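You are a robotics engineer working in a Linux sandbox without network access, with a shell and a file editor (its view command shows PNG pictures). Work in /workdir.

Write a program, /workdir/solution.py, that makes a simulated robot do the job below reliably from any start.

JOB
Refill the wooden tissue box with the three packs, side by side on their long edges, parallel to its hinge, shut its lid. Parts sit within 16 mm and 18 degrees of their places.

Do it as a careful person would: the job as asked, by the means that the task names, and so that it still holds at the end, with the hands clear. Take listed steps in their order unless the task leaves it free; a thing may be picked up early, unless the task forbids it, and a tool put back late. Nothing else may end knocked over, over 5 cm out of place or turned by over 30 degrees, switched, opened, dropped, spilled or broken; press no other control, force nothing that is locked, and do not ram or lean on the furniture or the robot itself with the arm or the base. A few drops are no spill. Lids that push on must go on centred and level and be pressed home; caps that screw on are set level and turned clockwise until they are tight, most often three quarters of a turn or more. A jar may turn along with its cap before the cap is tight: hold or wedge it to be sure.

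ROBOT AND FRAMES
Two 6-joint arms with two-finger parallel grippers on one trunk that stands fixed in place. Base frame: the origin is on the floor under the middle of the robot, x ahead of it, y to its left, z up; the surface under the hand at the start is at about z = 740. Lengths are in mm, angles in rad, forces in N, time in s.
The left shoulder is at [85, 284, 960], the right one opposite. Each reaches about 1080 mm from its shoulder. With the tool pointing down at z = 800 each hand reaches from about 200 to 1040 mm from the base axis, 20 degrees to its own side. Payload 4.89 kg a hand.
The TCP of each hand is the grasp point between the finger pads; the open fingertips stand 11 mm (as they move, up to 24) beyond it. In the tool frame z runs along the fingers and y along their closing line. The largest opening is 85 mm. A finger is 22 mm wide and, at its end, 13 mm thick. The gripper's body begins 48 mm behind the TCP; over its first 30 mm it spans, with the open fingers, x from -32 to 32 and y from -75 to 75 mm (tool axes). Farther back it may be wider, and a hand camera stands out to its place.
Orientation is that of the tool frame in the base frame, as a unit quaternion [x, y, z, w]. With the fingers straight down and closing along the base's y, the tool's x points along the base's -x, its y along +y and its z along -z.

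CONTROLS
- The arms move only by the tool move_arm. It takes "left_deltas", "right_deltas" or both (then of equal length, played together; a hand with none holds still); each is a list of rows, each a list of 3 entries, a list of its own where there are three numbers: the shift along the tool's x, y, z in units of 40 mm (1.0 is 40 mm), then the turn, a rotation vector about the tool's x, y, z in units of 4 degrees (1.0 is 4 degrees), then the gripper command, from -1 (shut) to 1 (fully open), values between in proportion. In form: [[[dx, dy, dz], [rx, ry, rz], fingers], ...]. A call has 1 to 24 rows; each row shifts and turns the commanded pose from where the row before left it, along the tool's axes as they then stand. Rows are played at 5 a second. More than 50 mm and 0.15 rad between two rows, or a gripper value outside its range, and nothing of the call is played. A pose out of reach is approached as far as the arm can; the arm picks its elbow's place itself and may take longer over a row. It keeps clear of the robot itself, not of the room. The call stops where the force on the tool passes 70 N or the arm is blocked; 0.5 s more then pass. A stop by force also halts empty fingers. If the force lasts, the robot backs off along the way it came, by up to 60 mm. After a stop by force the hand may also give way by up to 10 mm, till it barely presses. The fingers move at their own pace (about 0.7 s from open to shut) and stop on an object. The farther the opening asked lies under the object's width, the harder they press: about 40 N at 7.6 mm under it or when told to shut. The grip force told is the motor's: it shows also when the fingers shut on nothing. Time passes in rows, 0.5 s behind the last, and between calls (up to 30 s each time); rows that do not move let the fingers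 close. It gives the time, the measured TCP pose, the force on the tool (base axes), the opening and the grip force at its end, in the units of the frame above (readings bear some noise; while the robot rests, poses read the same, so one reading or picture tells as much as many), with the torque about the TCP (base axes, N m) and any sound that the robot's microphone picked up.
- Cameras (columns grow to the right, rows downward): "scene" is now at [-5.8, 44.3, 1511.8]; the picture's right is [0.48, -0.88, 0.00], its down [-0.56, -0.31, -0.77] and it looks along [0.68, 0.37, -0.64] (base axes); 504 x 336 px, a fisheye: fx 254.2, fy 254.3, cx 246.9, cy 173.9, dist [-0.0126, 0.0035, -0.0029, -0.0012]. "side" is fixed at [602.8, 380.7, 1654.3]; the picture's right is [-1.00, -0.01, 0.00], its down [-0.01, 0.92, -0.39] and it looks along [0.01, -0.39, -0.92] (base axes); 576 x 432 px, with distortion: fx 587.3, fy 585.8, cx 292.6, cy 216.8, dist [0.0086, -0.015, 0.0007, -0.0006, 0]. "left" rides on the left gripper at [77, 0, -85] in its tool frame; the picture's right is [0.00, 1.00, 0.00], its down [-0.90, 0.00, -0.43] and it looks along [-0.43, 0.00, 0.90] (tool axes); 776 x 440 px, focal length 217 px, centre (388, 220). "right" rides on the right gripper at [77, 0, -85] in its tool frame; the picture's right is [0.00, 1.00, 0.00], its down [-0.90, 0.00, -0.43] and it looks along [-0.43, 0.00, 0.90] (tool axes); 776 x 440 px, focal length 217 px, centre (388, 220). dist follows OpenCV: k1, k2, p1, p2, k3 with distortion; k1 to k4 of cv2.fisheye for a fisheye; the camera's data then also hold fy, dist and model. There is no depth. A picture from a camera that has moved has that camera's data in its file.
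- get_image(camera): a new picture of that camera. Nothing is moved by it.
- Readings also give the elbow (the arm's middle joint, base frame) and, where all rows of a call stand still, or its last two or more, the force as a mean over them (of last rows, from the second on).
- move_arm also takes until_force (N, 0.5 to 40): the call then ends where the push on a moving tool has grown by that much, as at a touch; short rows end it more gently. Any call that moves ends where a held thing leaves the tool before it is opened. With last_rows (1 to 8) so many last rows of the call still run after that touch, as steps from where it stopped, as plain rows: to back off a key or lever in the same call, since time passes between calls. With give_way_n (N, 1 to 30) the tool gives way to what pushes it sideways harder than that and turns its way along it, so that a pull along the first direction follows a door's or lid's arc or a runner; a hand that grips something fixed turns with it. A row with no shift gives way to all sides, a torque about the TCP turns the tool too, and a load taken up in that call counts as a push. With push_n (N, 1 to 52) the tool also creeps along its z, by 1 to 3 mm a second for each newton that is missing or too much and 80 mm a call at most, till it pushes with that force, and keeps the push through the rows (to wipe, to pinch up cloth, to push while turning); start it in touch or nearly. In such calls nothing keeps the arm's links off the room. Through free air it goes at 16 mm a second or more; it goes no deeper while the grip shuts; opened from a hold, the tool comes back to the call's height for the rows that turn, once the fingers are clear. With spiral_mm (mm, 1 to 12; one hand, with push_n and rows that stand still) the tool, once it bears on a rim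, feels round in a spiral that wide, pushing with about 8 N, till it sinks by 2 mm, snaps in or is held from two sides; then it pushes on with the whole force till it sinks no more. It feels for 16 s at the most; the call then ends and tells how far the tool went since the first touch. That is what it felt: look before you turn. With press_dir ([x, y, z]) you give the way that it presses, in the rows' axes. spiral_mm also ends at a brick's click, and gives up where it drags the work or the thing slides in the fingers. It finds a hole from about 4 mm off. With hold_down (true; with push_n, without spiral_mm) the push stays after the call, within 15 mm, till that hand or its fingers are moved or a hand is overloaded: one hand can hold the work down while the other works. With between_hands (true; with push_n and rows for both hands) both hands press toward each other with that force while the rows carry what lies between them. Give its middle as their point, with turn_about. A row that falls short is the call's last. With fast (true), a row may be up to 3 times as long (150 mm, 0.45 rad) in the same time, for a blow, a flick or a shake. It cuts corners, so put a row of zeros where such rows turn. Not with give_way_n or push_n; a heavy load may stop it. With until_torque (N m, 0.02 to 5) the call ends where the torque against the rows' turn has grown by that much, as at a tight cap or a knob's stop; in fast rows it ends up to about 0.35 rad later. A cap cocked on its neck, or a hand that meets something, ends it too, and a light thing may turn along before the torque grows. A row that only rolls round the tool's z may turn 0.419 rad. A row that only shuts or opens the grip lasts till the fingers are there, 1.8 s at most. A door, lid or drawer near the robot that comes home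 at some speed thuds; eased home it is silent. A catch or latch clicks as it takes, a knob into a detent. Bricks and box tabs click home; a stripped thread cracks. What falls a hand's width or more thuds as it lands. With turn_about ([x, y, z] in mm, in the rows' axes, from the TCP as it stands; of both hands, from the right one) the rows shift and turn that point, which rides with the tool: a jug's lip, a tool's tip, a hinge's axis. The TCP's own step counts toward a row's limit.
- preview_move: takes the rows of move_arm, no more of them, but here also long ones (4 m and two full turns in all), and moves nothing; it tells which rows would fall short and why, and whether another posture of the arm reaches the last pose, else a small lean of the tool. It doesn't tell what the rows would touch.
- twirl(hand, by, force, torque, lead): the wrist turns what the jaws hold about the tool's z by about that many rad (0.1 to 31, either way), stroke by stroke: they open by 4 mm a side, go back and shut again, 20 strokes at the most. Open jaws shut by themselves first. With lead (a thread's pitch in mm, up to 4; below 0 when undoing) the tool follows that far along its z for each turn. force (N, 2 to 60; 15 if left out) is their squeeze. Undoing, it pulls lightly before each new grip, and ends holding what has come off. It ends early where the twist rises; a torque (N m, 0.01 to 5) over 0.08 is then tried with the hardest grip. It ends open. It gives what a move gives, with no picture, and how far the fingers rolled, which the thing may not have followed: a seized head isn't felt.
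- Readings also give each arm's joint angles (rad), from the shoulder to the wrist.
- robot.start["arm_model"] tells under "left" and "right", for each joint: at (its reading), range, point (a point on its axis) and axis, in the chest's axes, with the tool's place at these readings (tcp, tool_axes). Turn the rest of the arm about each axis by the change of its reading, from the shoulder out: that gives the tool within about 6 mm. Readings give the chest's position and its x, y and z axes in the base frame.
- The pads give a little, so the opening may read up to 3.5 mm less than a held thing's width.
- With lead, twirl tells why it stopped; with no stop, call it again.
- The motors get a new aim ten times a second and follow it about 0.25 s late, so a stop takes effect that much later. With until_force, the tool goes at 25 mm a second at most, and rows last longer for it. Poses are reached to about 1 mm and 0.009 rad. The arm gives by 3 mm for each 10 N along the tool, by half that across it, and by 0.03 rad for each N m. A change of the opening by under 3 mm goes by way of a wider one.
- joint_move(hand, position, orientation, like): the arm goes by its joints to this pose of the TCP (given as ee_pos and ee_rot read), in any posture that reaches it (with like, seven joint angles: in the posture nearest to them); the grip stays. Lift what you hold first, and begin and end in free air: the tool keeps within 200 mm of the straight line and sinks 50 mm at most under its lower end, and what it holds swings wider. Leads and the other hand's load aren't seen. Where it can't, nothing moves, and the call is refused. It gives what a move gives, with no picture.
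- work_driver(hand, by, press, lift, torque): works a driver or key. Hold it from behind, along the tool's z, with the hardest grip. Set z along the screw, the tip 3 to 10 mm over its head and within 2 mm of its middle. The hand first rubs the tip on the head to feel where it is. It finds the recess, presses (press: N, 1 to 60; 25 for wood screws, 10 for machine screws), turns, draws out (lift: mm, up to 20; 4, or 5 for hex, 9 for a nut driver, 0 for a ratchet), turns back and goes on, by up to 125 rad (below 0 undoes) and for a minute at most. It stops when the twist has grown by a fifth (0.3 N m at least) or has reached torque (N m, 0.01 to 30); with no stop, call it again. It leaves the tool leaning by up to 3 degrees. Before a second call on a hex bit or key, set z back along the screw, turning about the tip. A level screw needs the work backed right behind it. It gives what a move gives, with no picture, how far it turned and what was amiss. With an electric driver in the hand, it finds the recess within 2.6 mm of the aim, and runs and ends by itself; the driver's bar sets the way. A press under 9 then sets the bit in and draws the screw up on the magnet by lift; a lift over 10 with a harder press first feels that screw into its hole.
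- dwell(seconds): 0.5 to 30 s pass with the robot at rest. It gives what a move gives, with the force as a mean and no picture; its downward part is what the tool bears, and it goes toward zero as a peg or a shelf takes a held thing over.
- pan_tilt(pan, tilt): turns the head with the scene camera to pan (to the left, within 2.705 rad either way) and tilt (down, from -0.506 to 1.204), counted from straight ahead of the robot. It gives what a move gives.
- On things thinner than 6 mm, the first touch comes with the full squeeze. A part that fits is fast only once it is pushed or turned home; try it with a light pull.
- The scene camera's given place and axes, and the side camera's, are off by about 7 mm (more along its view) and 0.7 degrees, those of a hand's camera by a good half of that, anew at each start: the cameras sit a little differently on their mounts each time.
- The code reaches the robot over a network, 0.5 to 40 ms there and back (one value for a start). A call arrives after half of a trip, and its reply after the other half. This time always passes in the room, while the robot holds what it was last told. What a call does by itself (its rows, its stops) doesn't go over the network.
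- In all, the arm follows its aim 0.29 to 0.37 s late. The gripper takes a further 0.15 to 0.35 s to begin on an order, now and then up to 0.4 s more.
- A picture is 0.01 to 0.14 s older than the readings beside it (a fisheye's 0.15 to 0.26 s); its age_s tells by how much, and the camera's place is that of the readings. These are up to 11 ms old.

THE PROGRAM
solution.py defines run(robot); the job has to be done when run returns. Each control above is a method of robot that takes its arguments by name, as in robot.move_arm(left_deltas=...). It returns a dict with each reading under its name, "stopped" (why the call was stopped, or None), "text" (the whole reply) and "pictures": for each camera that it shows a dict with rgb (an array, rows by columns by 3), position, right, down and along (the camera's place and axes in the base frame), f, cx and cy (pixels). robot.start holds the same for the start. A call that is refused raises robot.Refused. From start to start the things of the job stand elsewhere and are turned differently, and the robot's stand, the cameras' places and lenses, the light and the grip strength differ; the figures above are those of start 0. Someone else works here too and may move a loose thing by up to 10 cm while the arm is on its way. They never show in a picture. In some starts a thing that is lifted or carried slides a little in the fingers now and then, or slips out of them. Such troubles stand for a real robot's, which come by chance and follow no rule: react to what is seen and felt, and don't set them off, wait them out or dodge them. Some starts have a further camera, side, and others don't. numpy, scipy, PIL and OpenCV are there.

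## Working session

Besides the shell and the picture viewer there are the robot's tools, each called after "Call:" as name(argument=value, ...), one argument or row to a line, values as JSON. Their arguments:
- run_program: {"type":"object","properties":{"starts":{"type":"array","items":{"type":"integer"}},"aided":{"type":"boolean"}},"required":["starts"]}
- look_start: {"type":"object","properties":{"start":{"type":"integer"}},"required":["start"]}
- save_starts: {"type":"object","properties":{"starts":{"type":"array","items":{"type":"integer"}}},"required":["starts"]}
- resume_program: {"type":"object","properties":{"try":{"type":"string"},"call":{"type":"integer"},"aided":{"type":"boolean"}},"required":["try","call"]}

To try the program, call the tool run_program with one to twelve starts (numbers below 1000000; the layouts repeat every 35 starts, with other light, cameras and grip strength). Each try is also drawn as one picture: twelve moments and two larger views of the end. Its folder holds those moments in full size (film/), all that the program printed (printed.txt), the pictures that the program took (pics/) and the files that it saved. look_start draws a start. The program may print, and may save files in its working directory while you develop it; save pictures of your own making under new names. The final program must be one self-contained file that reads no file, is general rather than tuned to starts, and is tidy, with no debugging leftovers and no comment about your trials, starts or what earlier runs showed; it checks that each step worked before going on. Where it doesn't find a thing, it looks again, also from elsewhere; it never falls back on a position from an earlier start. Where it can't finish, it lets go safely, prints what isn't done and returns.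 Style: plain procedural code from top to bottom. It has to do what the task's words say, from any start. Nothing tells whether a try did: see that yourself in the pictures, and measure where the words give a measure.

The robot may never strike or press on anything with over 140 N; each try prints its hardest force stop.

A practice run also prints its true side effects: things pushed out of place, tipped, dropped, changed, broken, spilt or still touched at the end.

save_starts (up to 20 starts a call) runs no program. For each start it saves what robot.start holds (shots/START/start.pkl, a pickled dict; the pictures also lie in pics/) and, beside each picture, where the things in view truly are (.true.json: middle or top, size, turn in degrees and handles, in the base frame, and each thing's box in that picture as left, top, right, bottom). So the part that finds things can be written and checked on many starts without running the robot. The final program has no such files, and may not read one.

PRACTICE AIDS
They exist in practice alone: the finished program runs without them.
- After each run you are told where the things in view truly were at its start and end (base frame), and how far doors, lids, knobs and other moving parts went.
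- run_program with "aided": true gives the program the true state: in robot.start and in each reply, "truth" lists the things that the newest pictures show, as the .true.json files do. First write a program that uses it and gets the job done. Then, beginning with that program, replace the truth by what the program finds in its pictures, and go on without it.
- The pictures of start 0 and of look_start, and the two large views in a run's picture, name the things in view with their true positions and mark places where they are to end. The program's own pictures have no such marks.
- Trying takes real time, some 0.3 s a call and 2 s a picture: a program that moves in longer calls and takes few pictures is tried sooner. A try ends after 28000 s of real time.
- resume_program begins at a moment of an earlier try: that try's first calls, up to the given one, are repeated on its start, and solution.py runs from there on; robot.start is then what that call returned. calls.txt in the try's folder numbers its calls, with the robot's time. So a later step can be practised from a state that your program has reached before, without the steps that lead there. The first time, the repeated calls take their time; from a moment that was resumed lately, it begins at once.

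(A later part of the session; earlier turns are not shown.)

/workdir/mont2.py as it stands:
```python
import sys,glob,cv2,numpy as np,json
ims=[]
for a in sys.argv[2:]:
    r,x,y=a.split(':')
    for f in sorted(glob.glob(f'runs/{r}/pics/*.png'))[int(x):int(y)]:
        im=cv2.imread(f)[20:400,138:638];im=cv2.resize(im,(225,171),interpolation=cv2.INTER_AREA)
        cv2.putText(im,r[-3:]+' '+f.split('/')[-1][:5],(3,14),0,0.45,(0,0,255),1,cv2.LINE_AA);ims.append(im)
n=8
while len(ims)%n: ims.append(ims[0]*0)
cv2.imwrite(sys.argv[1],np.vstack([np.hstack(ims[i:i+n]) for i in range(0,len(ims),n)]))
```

View /workdir/pics/m.png

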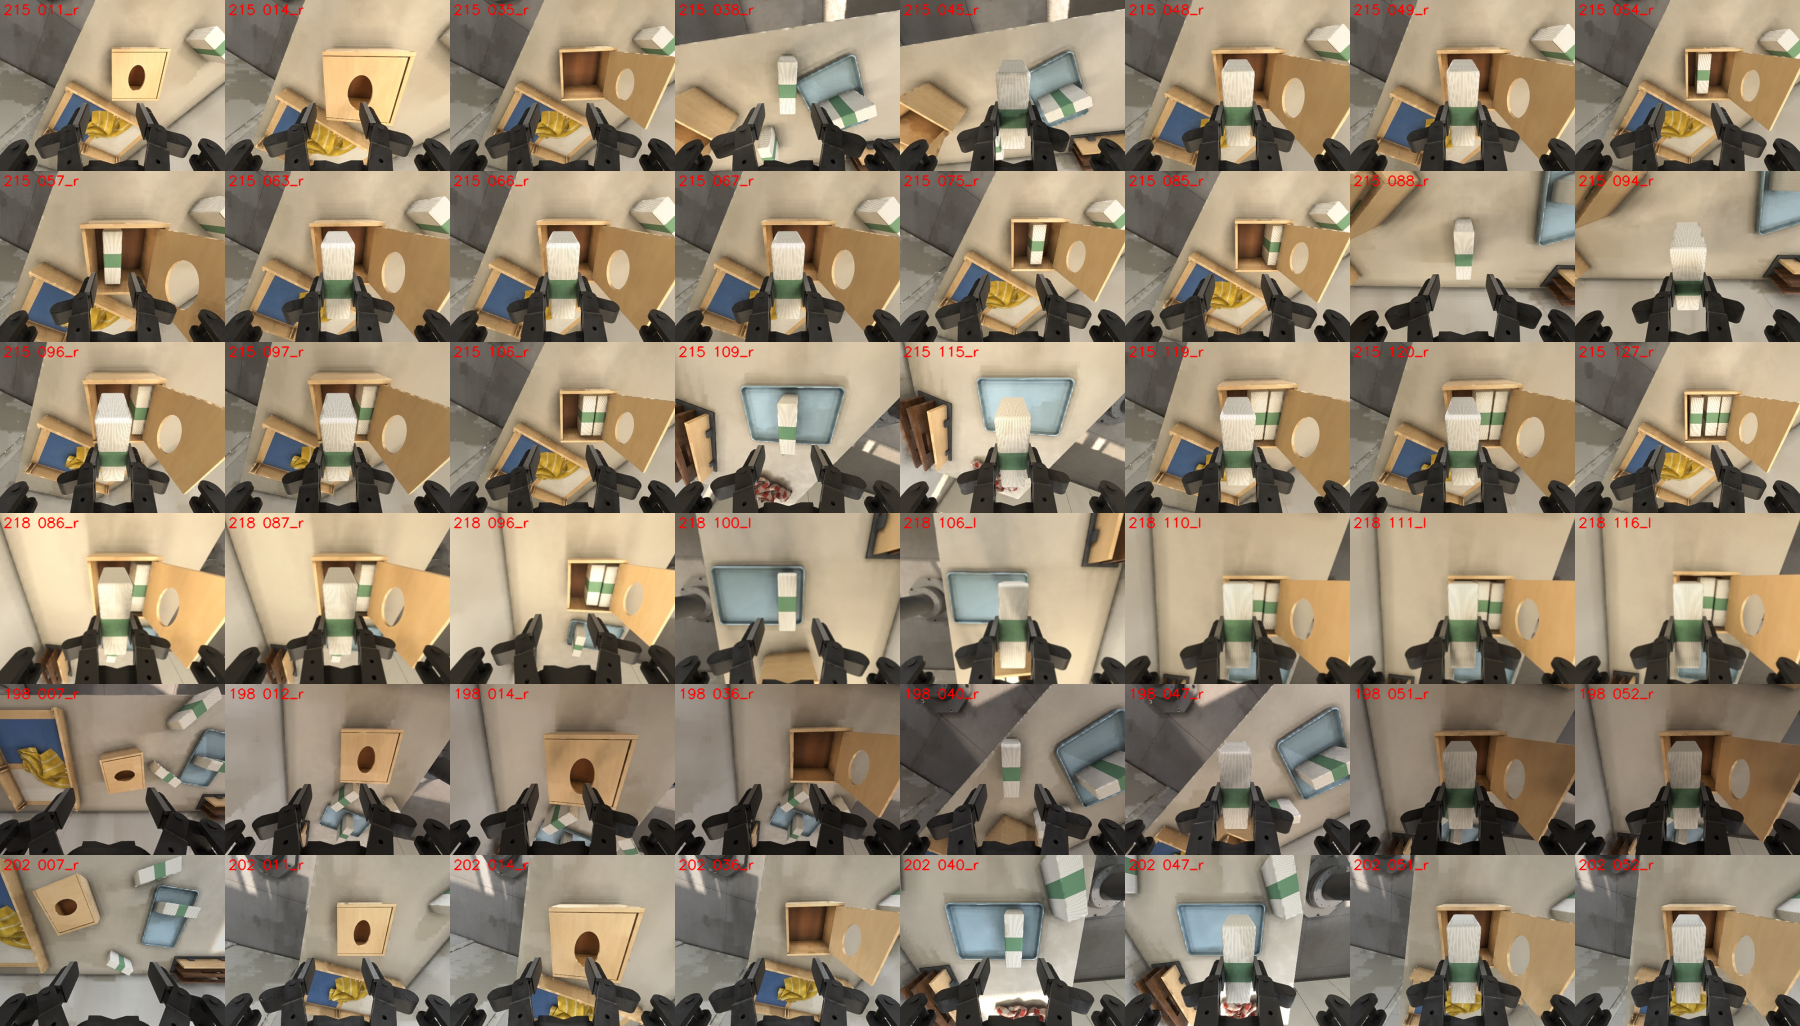

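Call:
run_program(
  starts=[48213,91877,137502,204911,318046,402759,555123,613380,728694,840017,905462,987335],
)

```text
start 48213: the program ran to its end; ended at 355 s after 104 calls; force stops 0; side effects: none; picture: runs/058_start48213/film.png
truly, at the start (base frame, mm): wooden tissue box middle [773.0, -47.0, 786.0], turned -32.0 degrees; tissue pack middle [714.0, 259.0, 776.0], turned -15.0 degrees; tissue pack middle [829.0, 158.0, 780.0], turned 84.0 degrees; tissue pack middle [881.0, 197.0, 776.0], turned -93.0 degrees; tissue box lid middle [770.0, -51.0, 829.0], turned to -0.0 degrees (shut 0.0, open 104.0); blue stock tray middle [757.0, 160.0, 748.0], turned -94.0 degrees; red checked tea towel middle [740.0, 538.0, 759.0]
truly, at the end (base frame, mm): wooden tissue box middle [778.0, -37.0, 786.0], turned -31.0 degrees; tissue pack middle [797.0, -2.0, 781.0], turned -32.0 degrees; tissue pack middle [783.0, -39.0, 781.0], turned 147.0 degrees; tissue pack middle [755.0, -65.0, 781.0], turned -30.0 degrees; red checked tea towel middle [740.0, 538.0, 759.0]; yellow dish cloth middle [796.0, -414.0, 762.0]; bamboo linen crate middle [800.0, -440.0, 765.0], turned -90.0 degrees
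truly, parts that move: tissue box lid turns from 0 (shut) to 104 (open) degrees: -0 at the start, -0 to 104 on the way, -0 at the end
Done: the three packs are in the box and its lid is shut.

start 91877: the program ran to its end; ended at 324 s after 100 calls; force stops 0; side effects: none; picture: runs/058_start91877/film.png
truly, at the start (base frame, mm): wooden tissue box middle [745.0, -174.0, 786.0], turned -175.0 degrees; tissue pack middle [678.0, 51.0, 780.0], turned -81.0 degrees; tissue pack middle [743.0, 61.0, 780.0], turned -81.0 degrees; tissue pack middle [934.0, 29.0, 776.0], turned -56.0 degrees; tissue box lid middle [745.0, -170.0, 829.0], turned to -0.0 degrees (shut 0.0, open 104.0); red checked tea towel middle [740.0, 388.0, 759.0]; blue stock tray middle [743.0, 61.0, 748.0], turned -81.0 degrees
truly, at the end (base frame, mm): wooden tissue box middle [748.0, -183.0, 786.0], turned -175.0 degrees; tissue pack middle [751.0, -222.0, 781.0], turned -174.0 degrees; tissue pack middle [747.0, -186.0, 781.0], turned -174.0 degrees; tissue pack middle [743.0, -147.0, 781.0], turned 6.0 degrees; red checked tea towel middle [740.0, 388.0, 759.0]; yellow dish cloth middle [796.0, -564.0, 762.0]; bamboo linen crate middle [800.0, -590.0, 765.0], turned -90.0 degrees
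truly, parts that move: tissue box lid turns from 0 (shut) to 104 (open) degrees: -0 at the start, -0 to 104 on the way, -0 at the end
Done: the three packs are in the box and its lid is shut.

start 137502: the program ran to its end; ended at 349 s after 107 calls; force stops 0; side effects: none; picture: runs/058_start137502/film.png
truly, at the start (base frame, mm): wooden tissue box middle [816.0, 31.0, 786.0], turned -36.0 degrees; tissue pack middle [789.0, 250.0, 780.0], turned -98.0 degrees; tissue pack middle [914.0, 329.0, 776.0], turned 162.0 degrees; tissue pack middle [920.0, 231.0, 780.0], turned -98.0 degrees; red checked tea towel middle [840.0, 588.0, 759.0]; tissue box lid middle [813.0, 28.0, 829.0], turned to -0.0 degrees (shut 0.0, open 104.0)
truly, at the end (base frame, mm): wooden tissue box middle [823.0, 42.0, 786.0], turned -35.0 degrees; tissue pack middle [846.0, 76.0, 781.0], turned 145.0 degrees; tissue pack middle [802.0, 15.0, 781.0], turned 144.0 degrees; tissue pack middle [823.0, 45.0, 781.0], turned 145.0 degrees; red checked tea towel middle [840.0, 588.0, 759.0]
truly, parts that move: tissue box lid turns from 0 (shut) to 104 (open) degrees: -0 at the start, -0 to 104 on the way, -0 at the end
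Done: the three packs are in the box and its lid is shut.

start 204911: the program ran to its end; ended at 352 s after 102 calls; force stops 0; side effects: none; picture: runs/058_start204911/film.png
truly, at the start (base frame, mm): wooden tissue box middle [745.0, -76.0, 786.0], turned 1.0 degrees; tissue pack middle [674.0, 161.0, 776.0], turned 52.0 degrees; tissue pack middle [818.0, 120.0, 780.0], turned -79.0 degrees; tissue pack middle [883.0, 132.0, 780.0], turned -79.0 degrees; tissue box lid middle [745.0, -80.0, 829.0], turned to -0.0 degrees (shut 0.0, open 104.0); blue stock tray middle [818.0, 120.0, 748.0], turned -79.0 degrees; red checked tea towel middle [790.0, 488.0, 759.0]
truly, at the end (base frame, mm): wooden tissue box middle [742.0, -63.0, 786.0], turned 1.0 degrees; tissue pack middle [741.0, -23.0, 781.0], turned 1.0 degrees; tissue pack middle [743.0, -59.0, 781.0], turned 1.0 degrees; tissue pack middle [744.0, -98.0, 781.0], turned 2.0 degrees; red checked tea towel middle [790.0, 488.0, 759.0]; yellow dish cloth middle [846.0, -464.0, 762.0]; bamboo linen crate middle [850.0, -490.0, 765.0], turned -90.0 degrees
truly, parts that move: tissue box lid turns from 0 (shut) to 104 (open) degrees: -0 at the start, -0 to 104 on the way, -0 at the end
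Done: the three packs are in the box and its lid is shut.

start 318046: the program ran to its end; ended at 309 s after 100 calls; force stops 0; side effects: none; picture: runs/058_start318046/film.png
truly, at the start (base frame, mm): wooden tissue box middle [792.0, -107.0, 786.0], turned -116.0 degrees; tissue pack middle [715.0, 109.0, 780.0], turned -87.0 degrees; tissue pack middle [781.0, 112.0, 780.0], turned -87.0 degrees; tissue pack middle [865.0, 103.0, 780.0], turned 94.0 degrees; tissue box lid middle [788.0, -105.0, 829.0], turned to -0.0 degrees (shut 0.0, open 104.0); red checked tea towel middle [790.0, 438.0, 759.0]; blue stock tray middle [781.0, 112.0, 748.0], turned -88.0 degrees
truly, at the end (base frame, mm): wooden tissue box middle [802.0, -112.0, 786.0], turned -115.0 degrees; tissue pack middle [838.0, -127.0, 781.0], turned -115.0 degrees; tissue pack middle [805.0, -114.0, 781.0], turned -114.0 degrees; tissue pack middle [770.0, -97.0, 781.0], turned 65.0 degrees; red checked tea towel middle [790.0, 438.0, 759.0]; yellow dish cloth middle [846.0, -514.0, 762.0]; bamboo linen crate middle [850.0, -540.0, 765.0], turned -90.0 degrees
truly, parts that move: tissue box lid turns from 0 (shut) to 104 (open) degrees: -0 at the start, -0 to 104 on the way, -0 at the end
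Done: the three packs are in the box and its lid is shut.

start 402759: the program ran to its end; ended at 301 s after 101 calls; force stops 0; side effects: none; picture: runs/058_start402759/film.png
truly, at the start (base frame, mm): wooden tissue box middle [742.0, -240.0, 786.0], turned 121.0 degrees; tissue pack middle [678.0, 43.0, 776.0], turned -88.0 degrees; tissue pack middle [814.0, 103.0, 780.0], turned -85.0 degrees; tissue pack middle [842.0, -58.0, 776.0], turned -16.0 degrees; tissue box lid middle [746.0, -238.0, 829.0], turned to -0.0 degrees (shut 0.0, open 104.0); yellow dish cloth middle [846.0, -514.0, 762.0]; bamboo linen crate middle [850.0, -540.0, 765.0], turned -90.0 degrees; blue stock tray middle [845.0, 96.0, 748.0], turned -86.0 degrees
truly, at the end (base frame, mm): wooden tissue box middle [736.0, -246.0, 786.0], turned 122.0 degrees; tissue pack middle [733.0, -249.0, 781.0], turned 122.0 degrees; tissue pack middle [764.0, -227.0, 781.0], turned 121.0 degrees; tissue pack middle [703.0, -267.0, 781.0], turned -58.0 degrees; red checked tea towel middle [790.0, 438.0, 759.0]; tissue box lid middle [740.0, -244.0, 829.0], turned to -0.0 degrees (shut 0.0, open 104.0); yellow dish cloth middle [846.0, -514.0, 762.0]; bamboo linen crate middle [850.0, -540.0, 765.0], turned -90.0 degrees
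truly, parts that move: tissue box lid turns from 0 (shut) to 104 (open) degrees: -0 at the start, -0 to 104 on the way, -0 at the end
Done: the three packs are in the box and its lid is shut.

start 555123: the program ran to its end; ended at 305 s after 100 calls; force stops 0; side effects: none; picture: runs/058_start555123/film.png
truly, at the start (base frame, mm): wooden tissue box middle [845.0, -111.0, 786.0], turned 101.0 degrees; tissue pack middle [664.0, 80.0, 776.0], turned -45.0 degrees; tissue pack middle [826.0, 218.0, 780.0], turned -101.0 degrees; tissue pack middle [865.0, 48.0, 776.0], turned -124.0 degrees; tissue box lid middle [849.0, -111.0, 829.0], turned to -0.0 degrees (shut 0.0, open 104.0)
truly, at the end (base frame, mm): wooden tissue box middle [838.0, -115.0, 786.0], turned 102.0 degrees; tissue pack middle [797.0, -122.0, 781.0], turned 102.0 degrees; tissue pack middle [875.0, -112.0, 781.0], turned -78.0 degrees; tissue pack middle [836.0, -116.0, 781.0], turned -78.0 degrees; red checked tea towel middle [790.0, 538.0, 759.0]; yellow dish cloth middle [846.0, -414.0, 762.0]; bamboo linen crate middle [850.0, -440.0, 765.0], turned -90.0 degrees
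truly, parts that move: tissue box lid turns from 0 (shut) to 104 (open) degrees: -0 at the start, -0 to 104 on the way, -0 at the end
Done: the three packs are in the box and its lid is shut.

start 613380: the program ran to its end; ended at 308 s after 100 calls; force stops 0; side effects: none; picture: runs/058_start613380/film.png
truly, at the start (base frame, mm): wooden tissue box middle [799.0, -207.0, 786.0], turned -56.0 degrees; tissue pack middle [720.0, 40.0, 776.0], turned -8.0 degrees; tissue pack middle [802.0, 159.0, 780.0], turned -69.0 degrees; tissue pack middle [923.0, -41.0, 776.0], turned -179.0 degrees; blue stock tray middle [802.0, 159.0, 748.0], turned -69.0 degrees; tissue box lid middle [795.0, -209.0, 829.0], turned to -0.0 degrees (shut 0.0, open 104.0); red checked tea towel middle [790.0, 488.0, 759.0]
truly, at the end (base frame, mm): wooden tissue box middle [805.0, -201.0, 786.0], turned -56.0 degrees; tissue pack middle [839.0, -178.0, 781.0], turned -56.0 degrees; tissue pack middle [775.0, -222.0, 781.0], turned 125.0 degrees; tissue pack middle [806.0, -199.0, 781.0], turned 123.0 degrees; red checked tea towel middle [790.0, 488.0, 759.0]; yellow dish cloth middle [846.0, -464.0, 762.0]; bamboo linen crate middle [850.0, -490.0, 765.0], turned -90.0 degrees
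truly, parts that move: tissue box lid turns from 0 (shut) to 104 (open) degrees: -0 at the start, -0 to 104 on the way, -0 at the end
Done: the three packs are in the box and its lid is shut.

start 728694: the program ran to its end; ended at 333 s after 104 calls; force stops 0; side effects: none; picture: runs/058_start728694/film.png
truly, at the start (base frame, mm): wooden tissue box middle [726.0, -114.0, 786.0], turned -39.0 degrees; tissue pack middle [673.0, 93.0, 780.0], turned -74.0 degrees; tissue pack middle [750.0, 101.0, 780.0], turned 141.0 degrees; tissue pack middle [923.0, 89.0, 776.0], turned -107.0 degrees; red checked tea towel middle [740.0, 438.0, 759.0]; tissue box lid middle [723.0, -117.0, 829.0], turned to -0.0 degrees (shut 0.0, open 104.0); blue stock tray middle [736.0, 111.0, 748.0], turned -74.0 degrees
truly, at the end (base frame, mm): wooden tissue box middle [735.0, -104.0, 786.0], turned -39.0 degrees; tissue pack middle [736.0, -101.0, 781.0], turned 140.0 degrees; tissue pack middle [761.0, -72.0, 781.0], turned 141.0 degrees; tissue pack middle [714.0, -131.0, 781.0], turned 141.0 degrees; red checked tea towel middle [740.0, 438.0, 759.0]; yellow dish cloth middle [796.0, -514.0, 762.0]; bamboo linen crate middle [800.0, -540.0, 765.0], turned -90.0 degrees
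truly, parts that move: tissue box lid turns from 0 (shut) to 104 (open) degrees: -0 at the start, -0 to 104 on the way, -0 at the end
Done: the three packs are in the box and its lid is shut.

start 840017: the program ran to its end; ended at 422 s after 133 calls; force stops 0; side effects: none; picture: runs/058_start840017/film.png
truly, at the start (base frame, mm): wooden tissue box middle [873.0, -204.0, 786.0], turned -80.0 degrees; tissue pack middle [747.0, 45.0, 776.0], turned 106.0 degrees; tissue pack middle [876.0, 70.0, 780.0], turned -107.0 degrees; tissue pack middle [967.0, 57.0, 780.0], turned -92.0 degrees; tissue box lid middle [869.0, -204.0, 829.0], turned to -0.0 degrees (shut 0.0, open 104.0); red checked tea towel middle [890.0, 388.0, 759.0]; blue stock tray middle [901.0, 60.0, 748.0], turned -92.0 degrees
truly, at the end (base frame, mm): wooden tissue box middle [878.0, -202.0, 786.0], turned -80.0 degrees; tissue pack middle [919.0, -195.0, 781.0], turned -80.0 degrees; tissue pack middle [884.0, -202.0, 781.0], turned 100.0 degrees; tissue pack middle [845.0, -208.0, 781.0], turned -80.0 degrees
truly, parts that move: tissue box lid turns from 0 (shut) to 104 (open) degrees: -0 at the start, -0 to 104 on the way, -0 at the end
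Done: the three packs are in the box and its lid is shut.

start 905462: the program ran to its end; ended at 299 s after 99 calls; force stops 0; side effects: none; picture: runs/058_start905462/film.png
truly, at the start (base frame, mm): wooden tissue box middle [803.0, -144.0, 786.0], turned 144.0 degrees; tissue pack middle [641.0, -95.0, 776.0], turned -52.0 degrees; tissue pack middle [729.0, 95.0, 780.0], turned -101.0 degrees; tissue pack middle [793.0, 82.0, 780.0], turned -101.0 degrees; blue stock tray middle [729.0, 95.0, 748.0], turned -101.0 degrees; tissue box lid middle [806.0, -141.0, 829.0], turned to -0.0 degrees (shut 0.0, open 104.0); red checked tea towel middle [740.0, 438.0, 759.0]; pale divider middle [953.0, 310.0, 774.0], turned -90.0 degrees
truly, at the end (base frame, mm): wooden tissue box middle [796.0, -152.0, 786.0], turned 146.0 degrees; tissue pack middle [774.0, -184.0, 781.0], turned -34.0 degrees; tissue pack middle [793.0, -155.0, 781.0], turned 145.0 degrees; tissue pack middle [814.0, -124.0, 781.0], turned 145.0 degrees; red checked tea towel middle [740.0, 438.0, 759.0]; yellow dish cloth middle [796.0, -514.0, 762.0]; bamboo linen crate middle [800.0, -540.0, 765.0], turned -90.0 degrees
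truly, parts that move: tissue box lid turns from 0 (shut) to 104 (open) degrees: -0 at the start, -0 to 104 on the way, -0 at the end
Done: the three packs are in the box and its lid is shut.

start 987335: the program ran to its end; ended at 350 s after 109 calls; force stops 0; side effects: none; picture: runs/058_start987335/film.png
truly, at the start (base frame, mm): wooden tissue box middle [852.0, -108.0, 786.0], turned -20.0 degrees; tissue pack middle [810.0, 212.0, 780.0], turned -62.0 degrees; tissue pack middle [869.0, 243.0, 780.0], turned -62.0 degrees; tissue pack middle [927.0, 274.0, 780.0], turned -62.0 degrees; tissue box lid middle [850.0, -112.0, 829.0], turned to -0.0 degrees (shut 0.0, open 104.0)
truly, at the end (base frame, mm): wooden tissue box middle [854.0, -98.0, 786.0], turned -19.0 degrees; tissue pack middle [868.0, -61.0, 781.0], turned 161.0 degrees; tissue pack middle [858.0, -93.0, 781.0], turned 161.0 degrees; tissue pack middle [841.0, -131.0, 781.0], turned -19.0 degrees; red checked tea towel middle [840.0, 588.0, 759.0]
truly, parts that move: tissue box lid turns from 0 (shut) to 104 (open) degrees: -0 at the start, -0 to 104 on the way, -0 at the end
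Done: the three packs are in the box and its lid is shut.
```

```bash
cd /workdir; for d in runs/058_start*; do echo "$d $(ls $d/pics/*.png | wc -l) $(wc -l < $d/calls.txt) $(ls $d/pics/*.png | xargs -n1 basename | sed -E 's/[0-9]+_(.).*/\1/' | tr -d '\n')"; done; cmp solution.py final_055.py && cmp solution.py runs/058_start987335/solution.py && echo "final build in place"; grep -n "open(\|truth\|pickle\|import \|print(" solution.py; python3 -m pyflakes solution.py 2>&1 | head; python3 mont2.py pics/m.png 058_start840017:8:40 056_start198:21:29 056_start202:21:29
```

```text
runs/058_start137502 28 107 lrsslrlrrrrllllrrllllrllllrr
runs/058_start204911 28 102 lrsslrlrrrrrrrrrrllllrllllrr
runs/058_start318046 28 100 lrsslrlrrrrrrrrrrrrrrrllllrr
runs/058_start402759 28 101 lrsslrlrrrrrrrrrrrrrrrrrrrrr
runs/058_start48213 28 104 lrsslrlrrrrllllrrllllrllllrr
runs/058_start555123 28 100 lrsslrlrrrrrrrrrrrrrrrrrrrrr
runs/058_start613380 28 100 lrsslrlrrrrrrrrrrrrrrrrrrrrr
runs/058_start728694 28 104 lrsslrlrrrrrrrrrrrrrrrllllrr
runs/058_start840017 35 133 lrsslrlrrrrrrrrrrrrrrrllrrrlrrrrrrr
runs/058_start905462 28 99 lrsslrlrrrrrrrrrrrrrrrrrrrrr
runs/058_start91877 28 100 lrsslrlrrrrrrrrrrrrrrrllllrr
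runs/058_start987335 28 109 lrsslrlrrrrllllrrllllrllllrr
final build in place
6:import contextlib
7:import itertools
9:import cv2
10:import numpy as np
11:from scipy.spatial import cKDTree
12:from scipy.spatial.transform import Rotation
1372:    print(f"Not done: {missing}." if missing else "Done: the three packs are in the box and its lid is shut.")
python3.13: No module named pyflakes
```

View /workdir/pics/m.png

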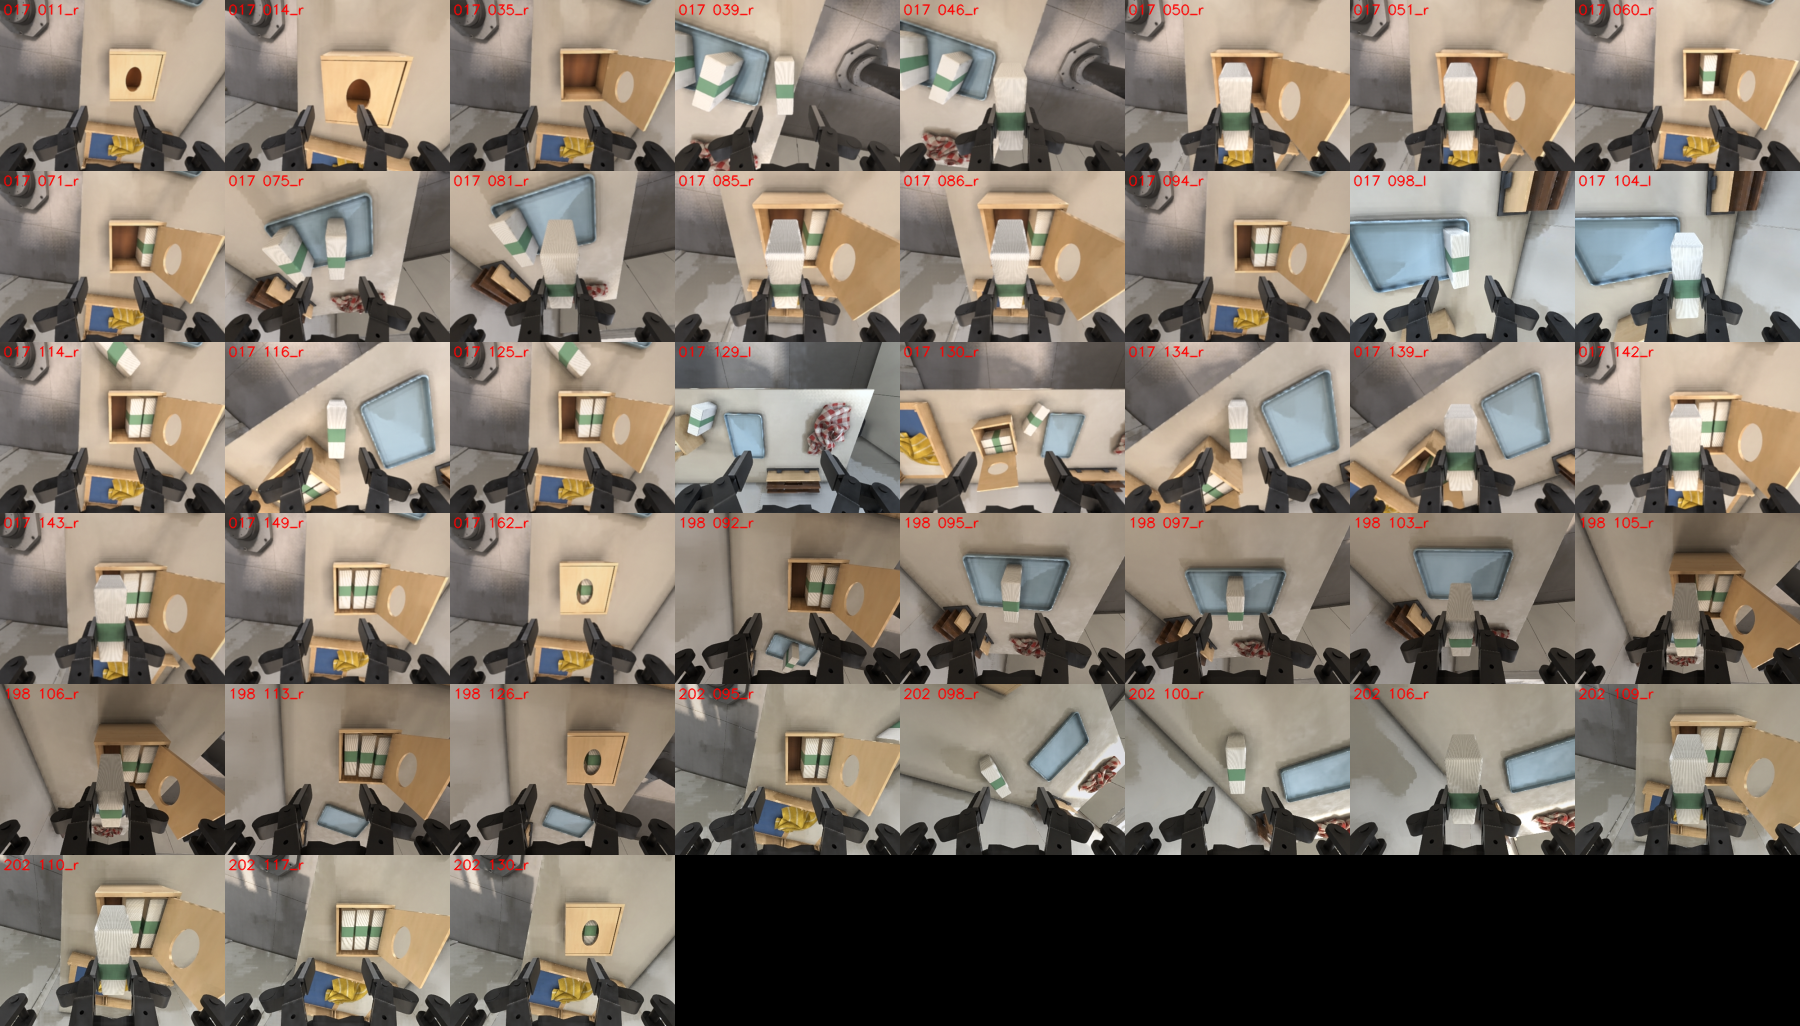

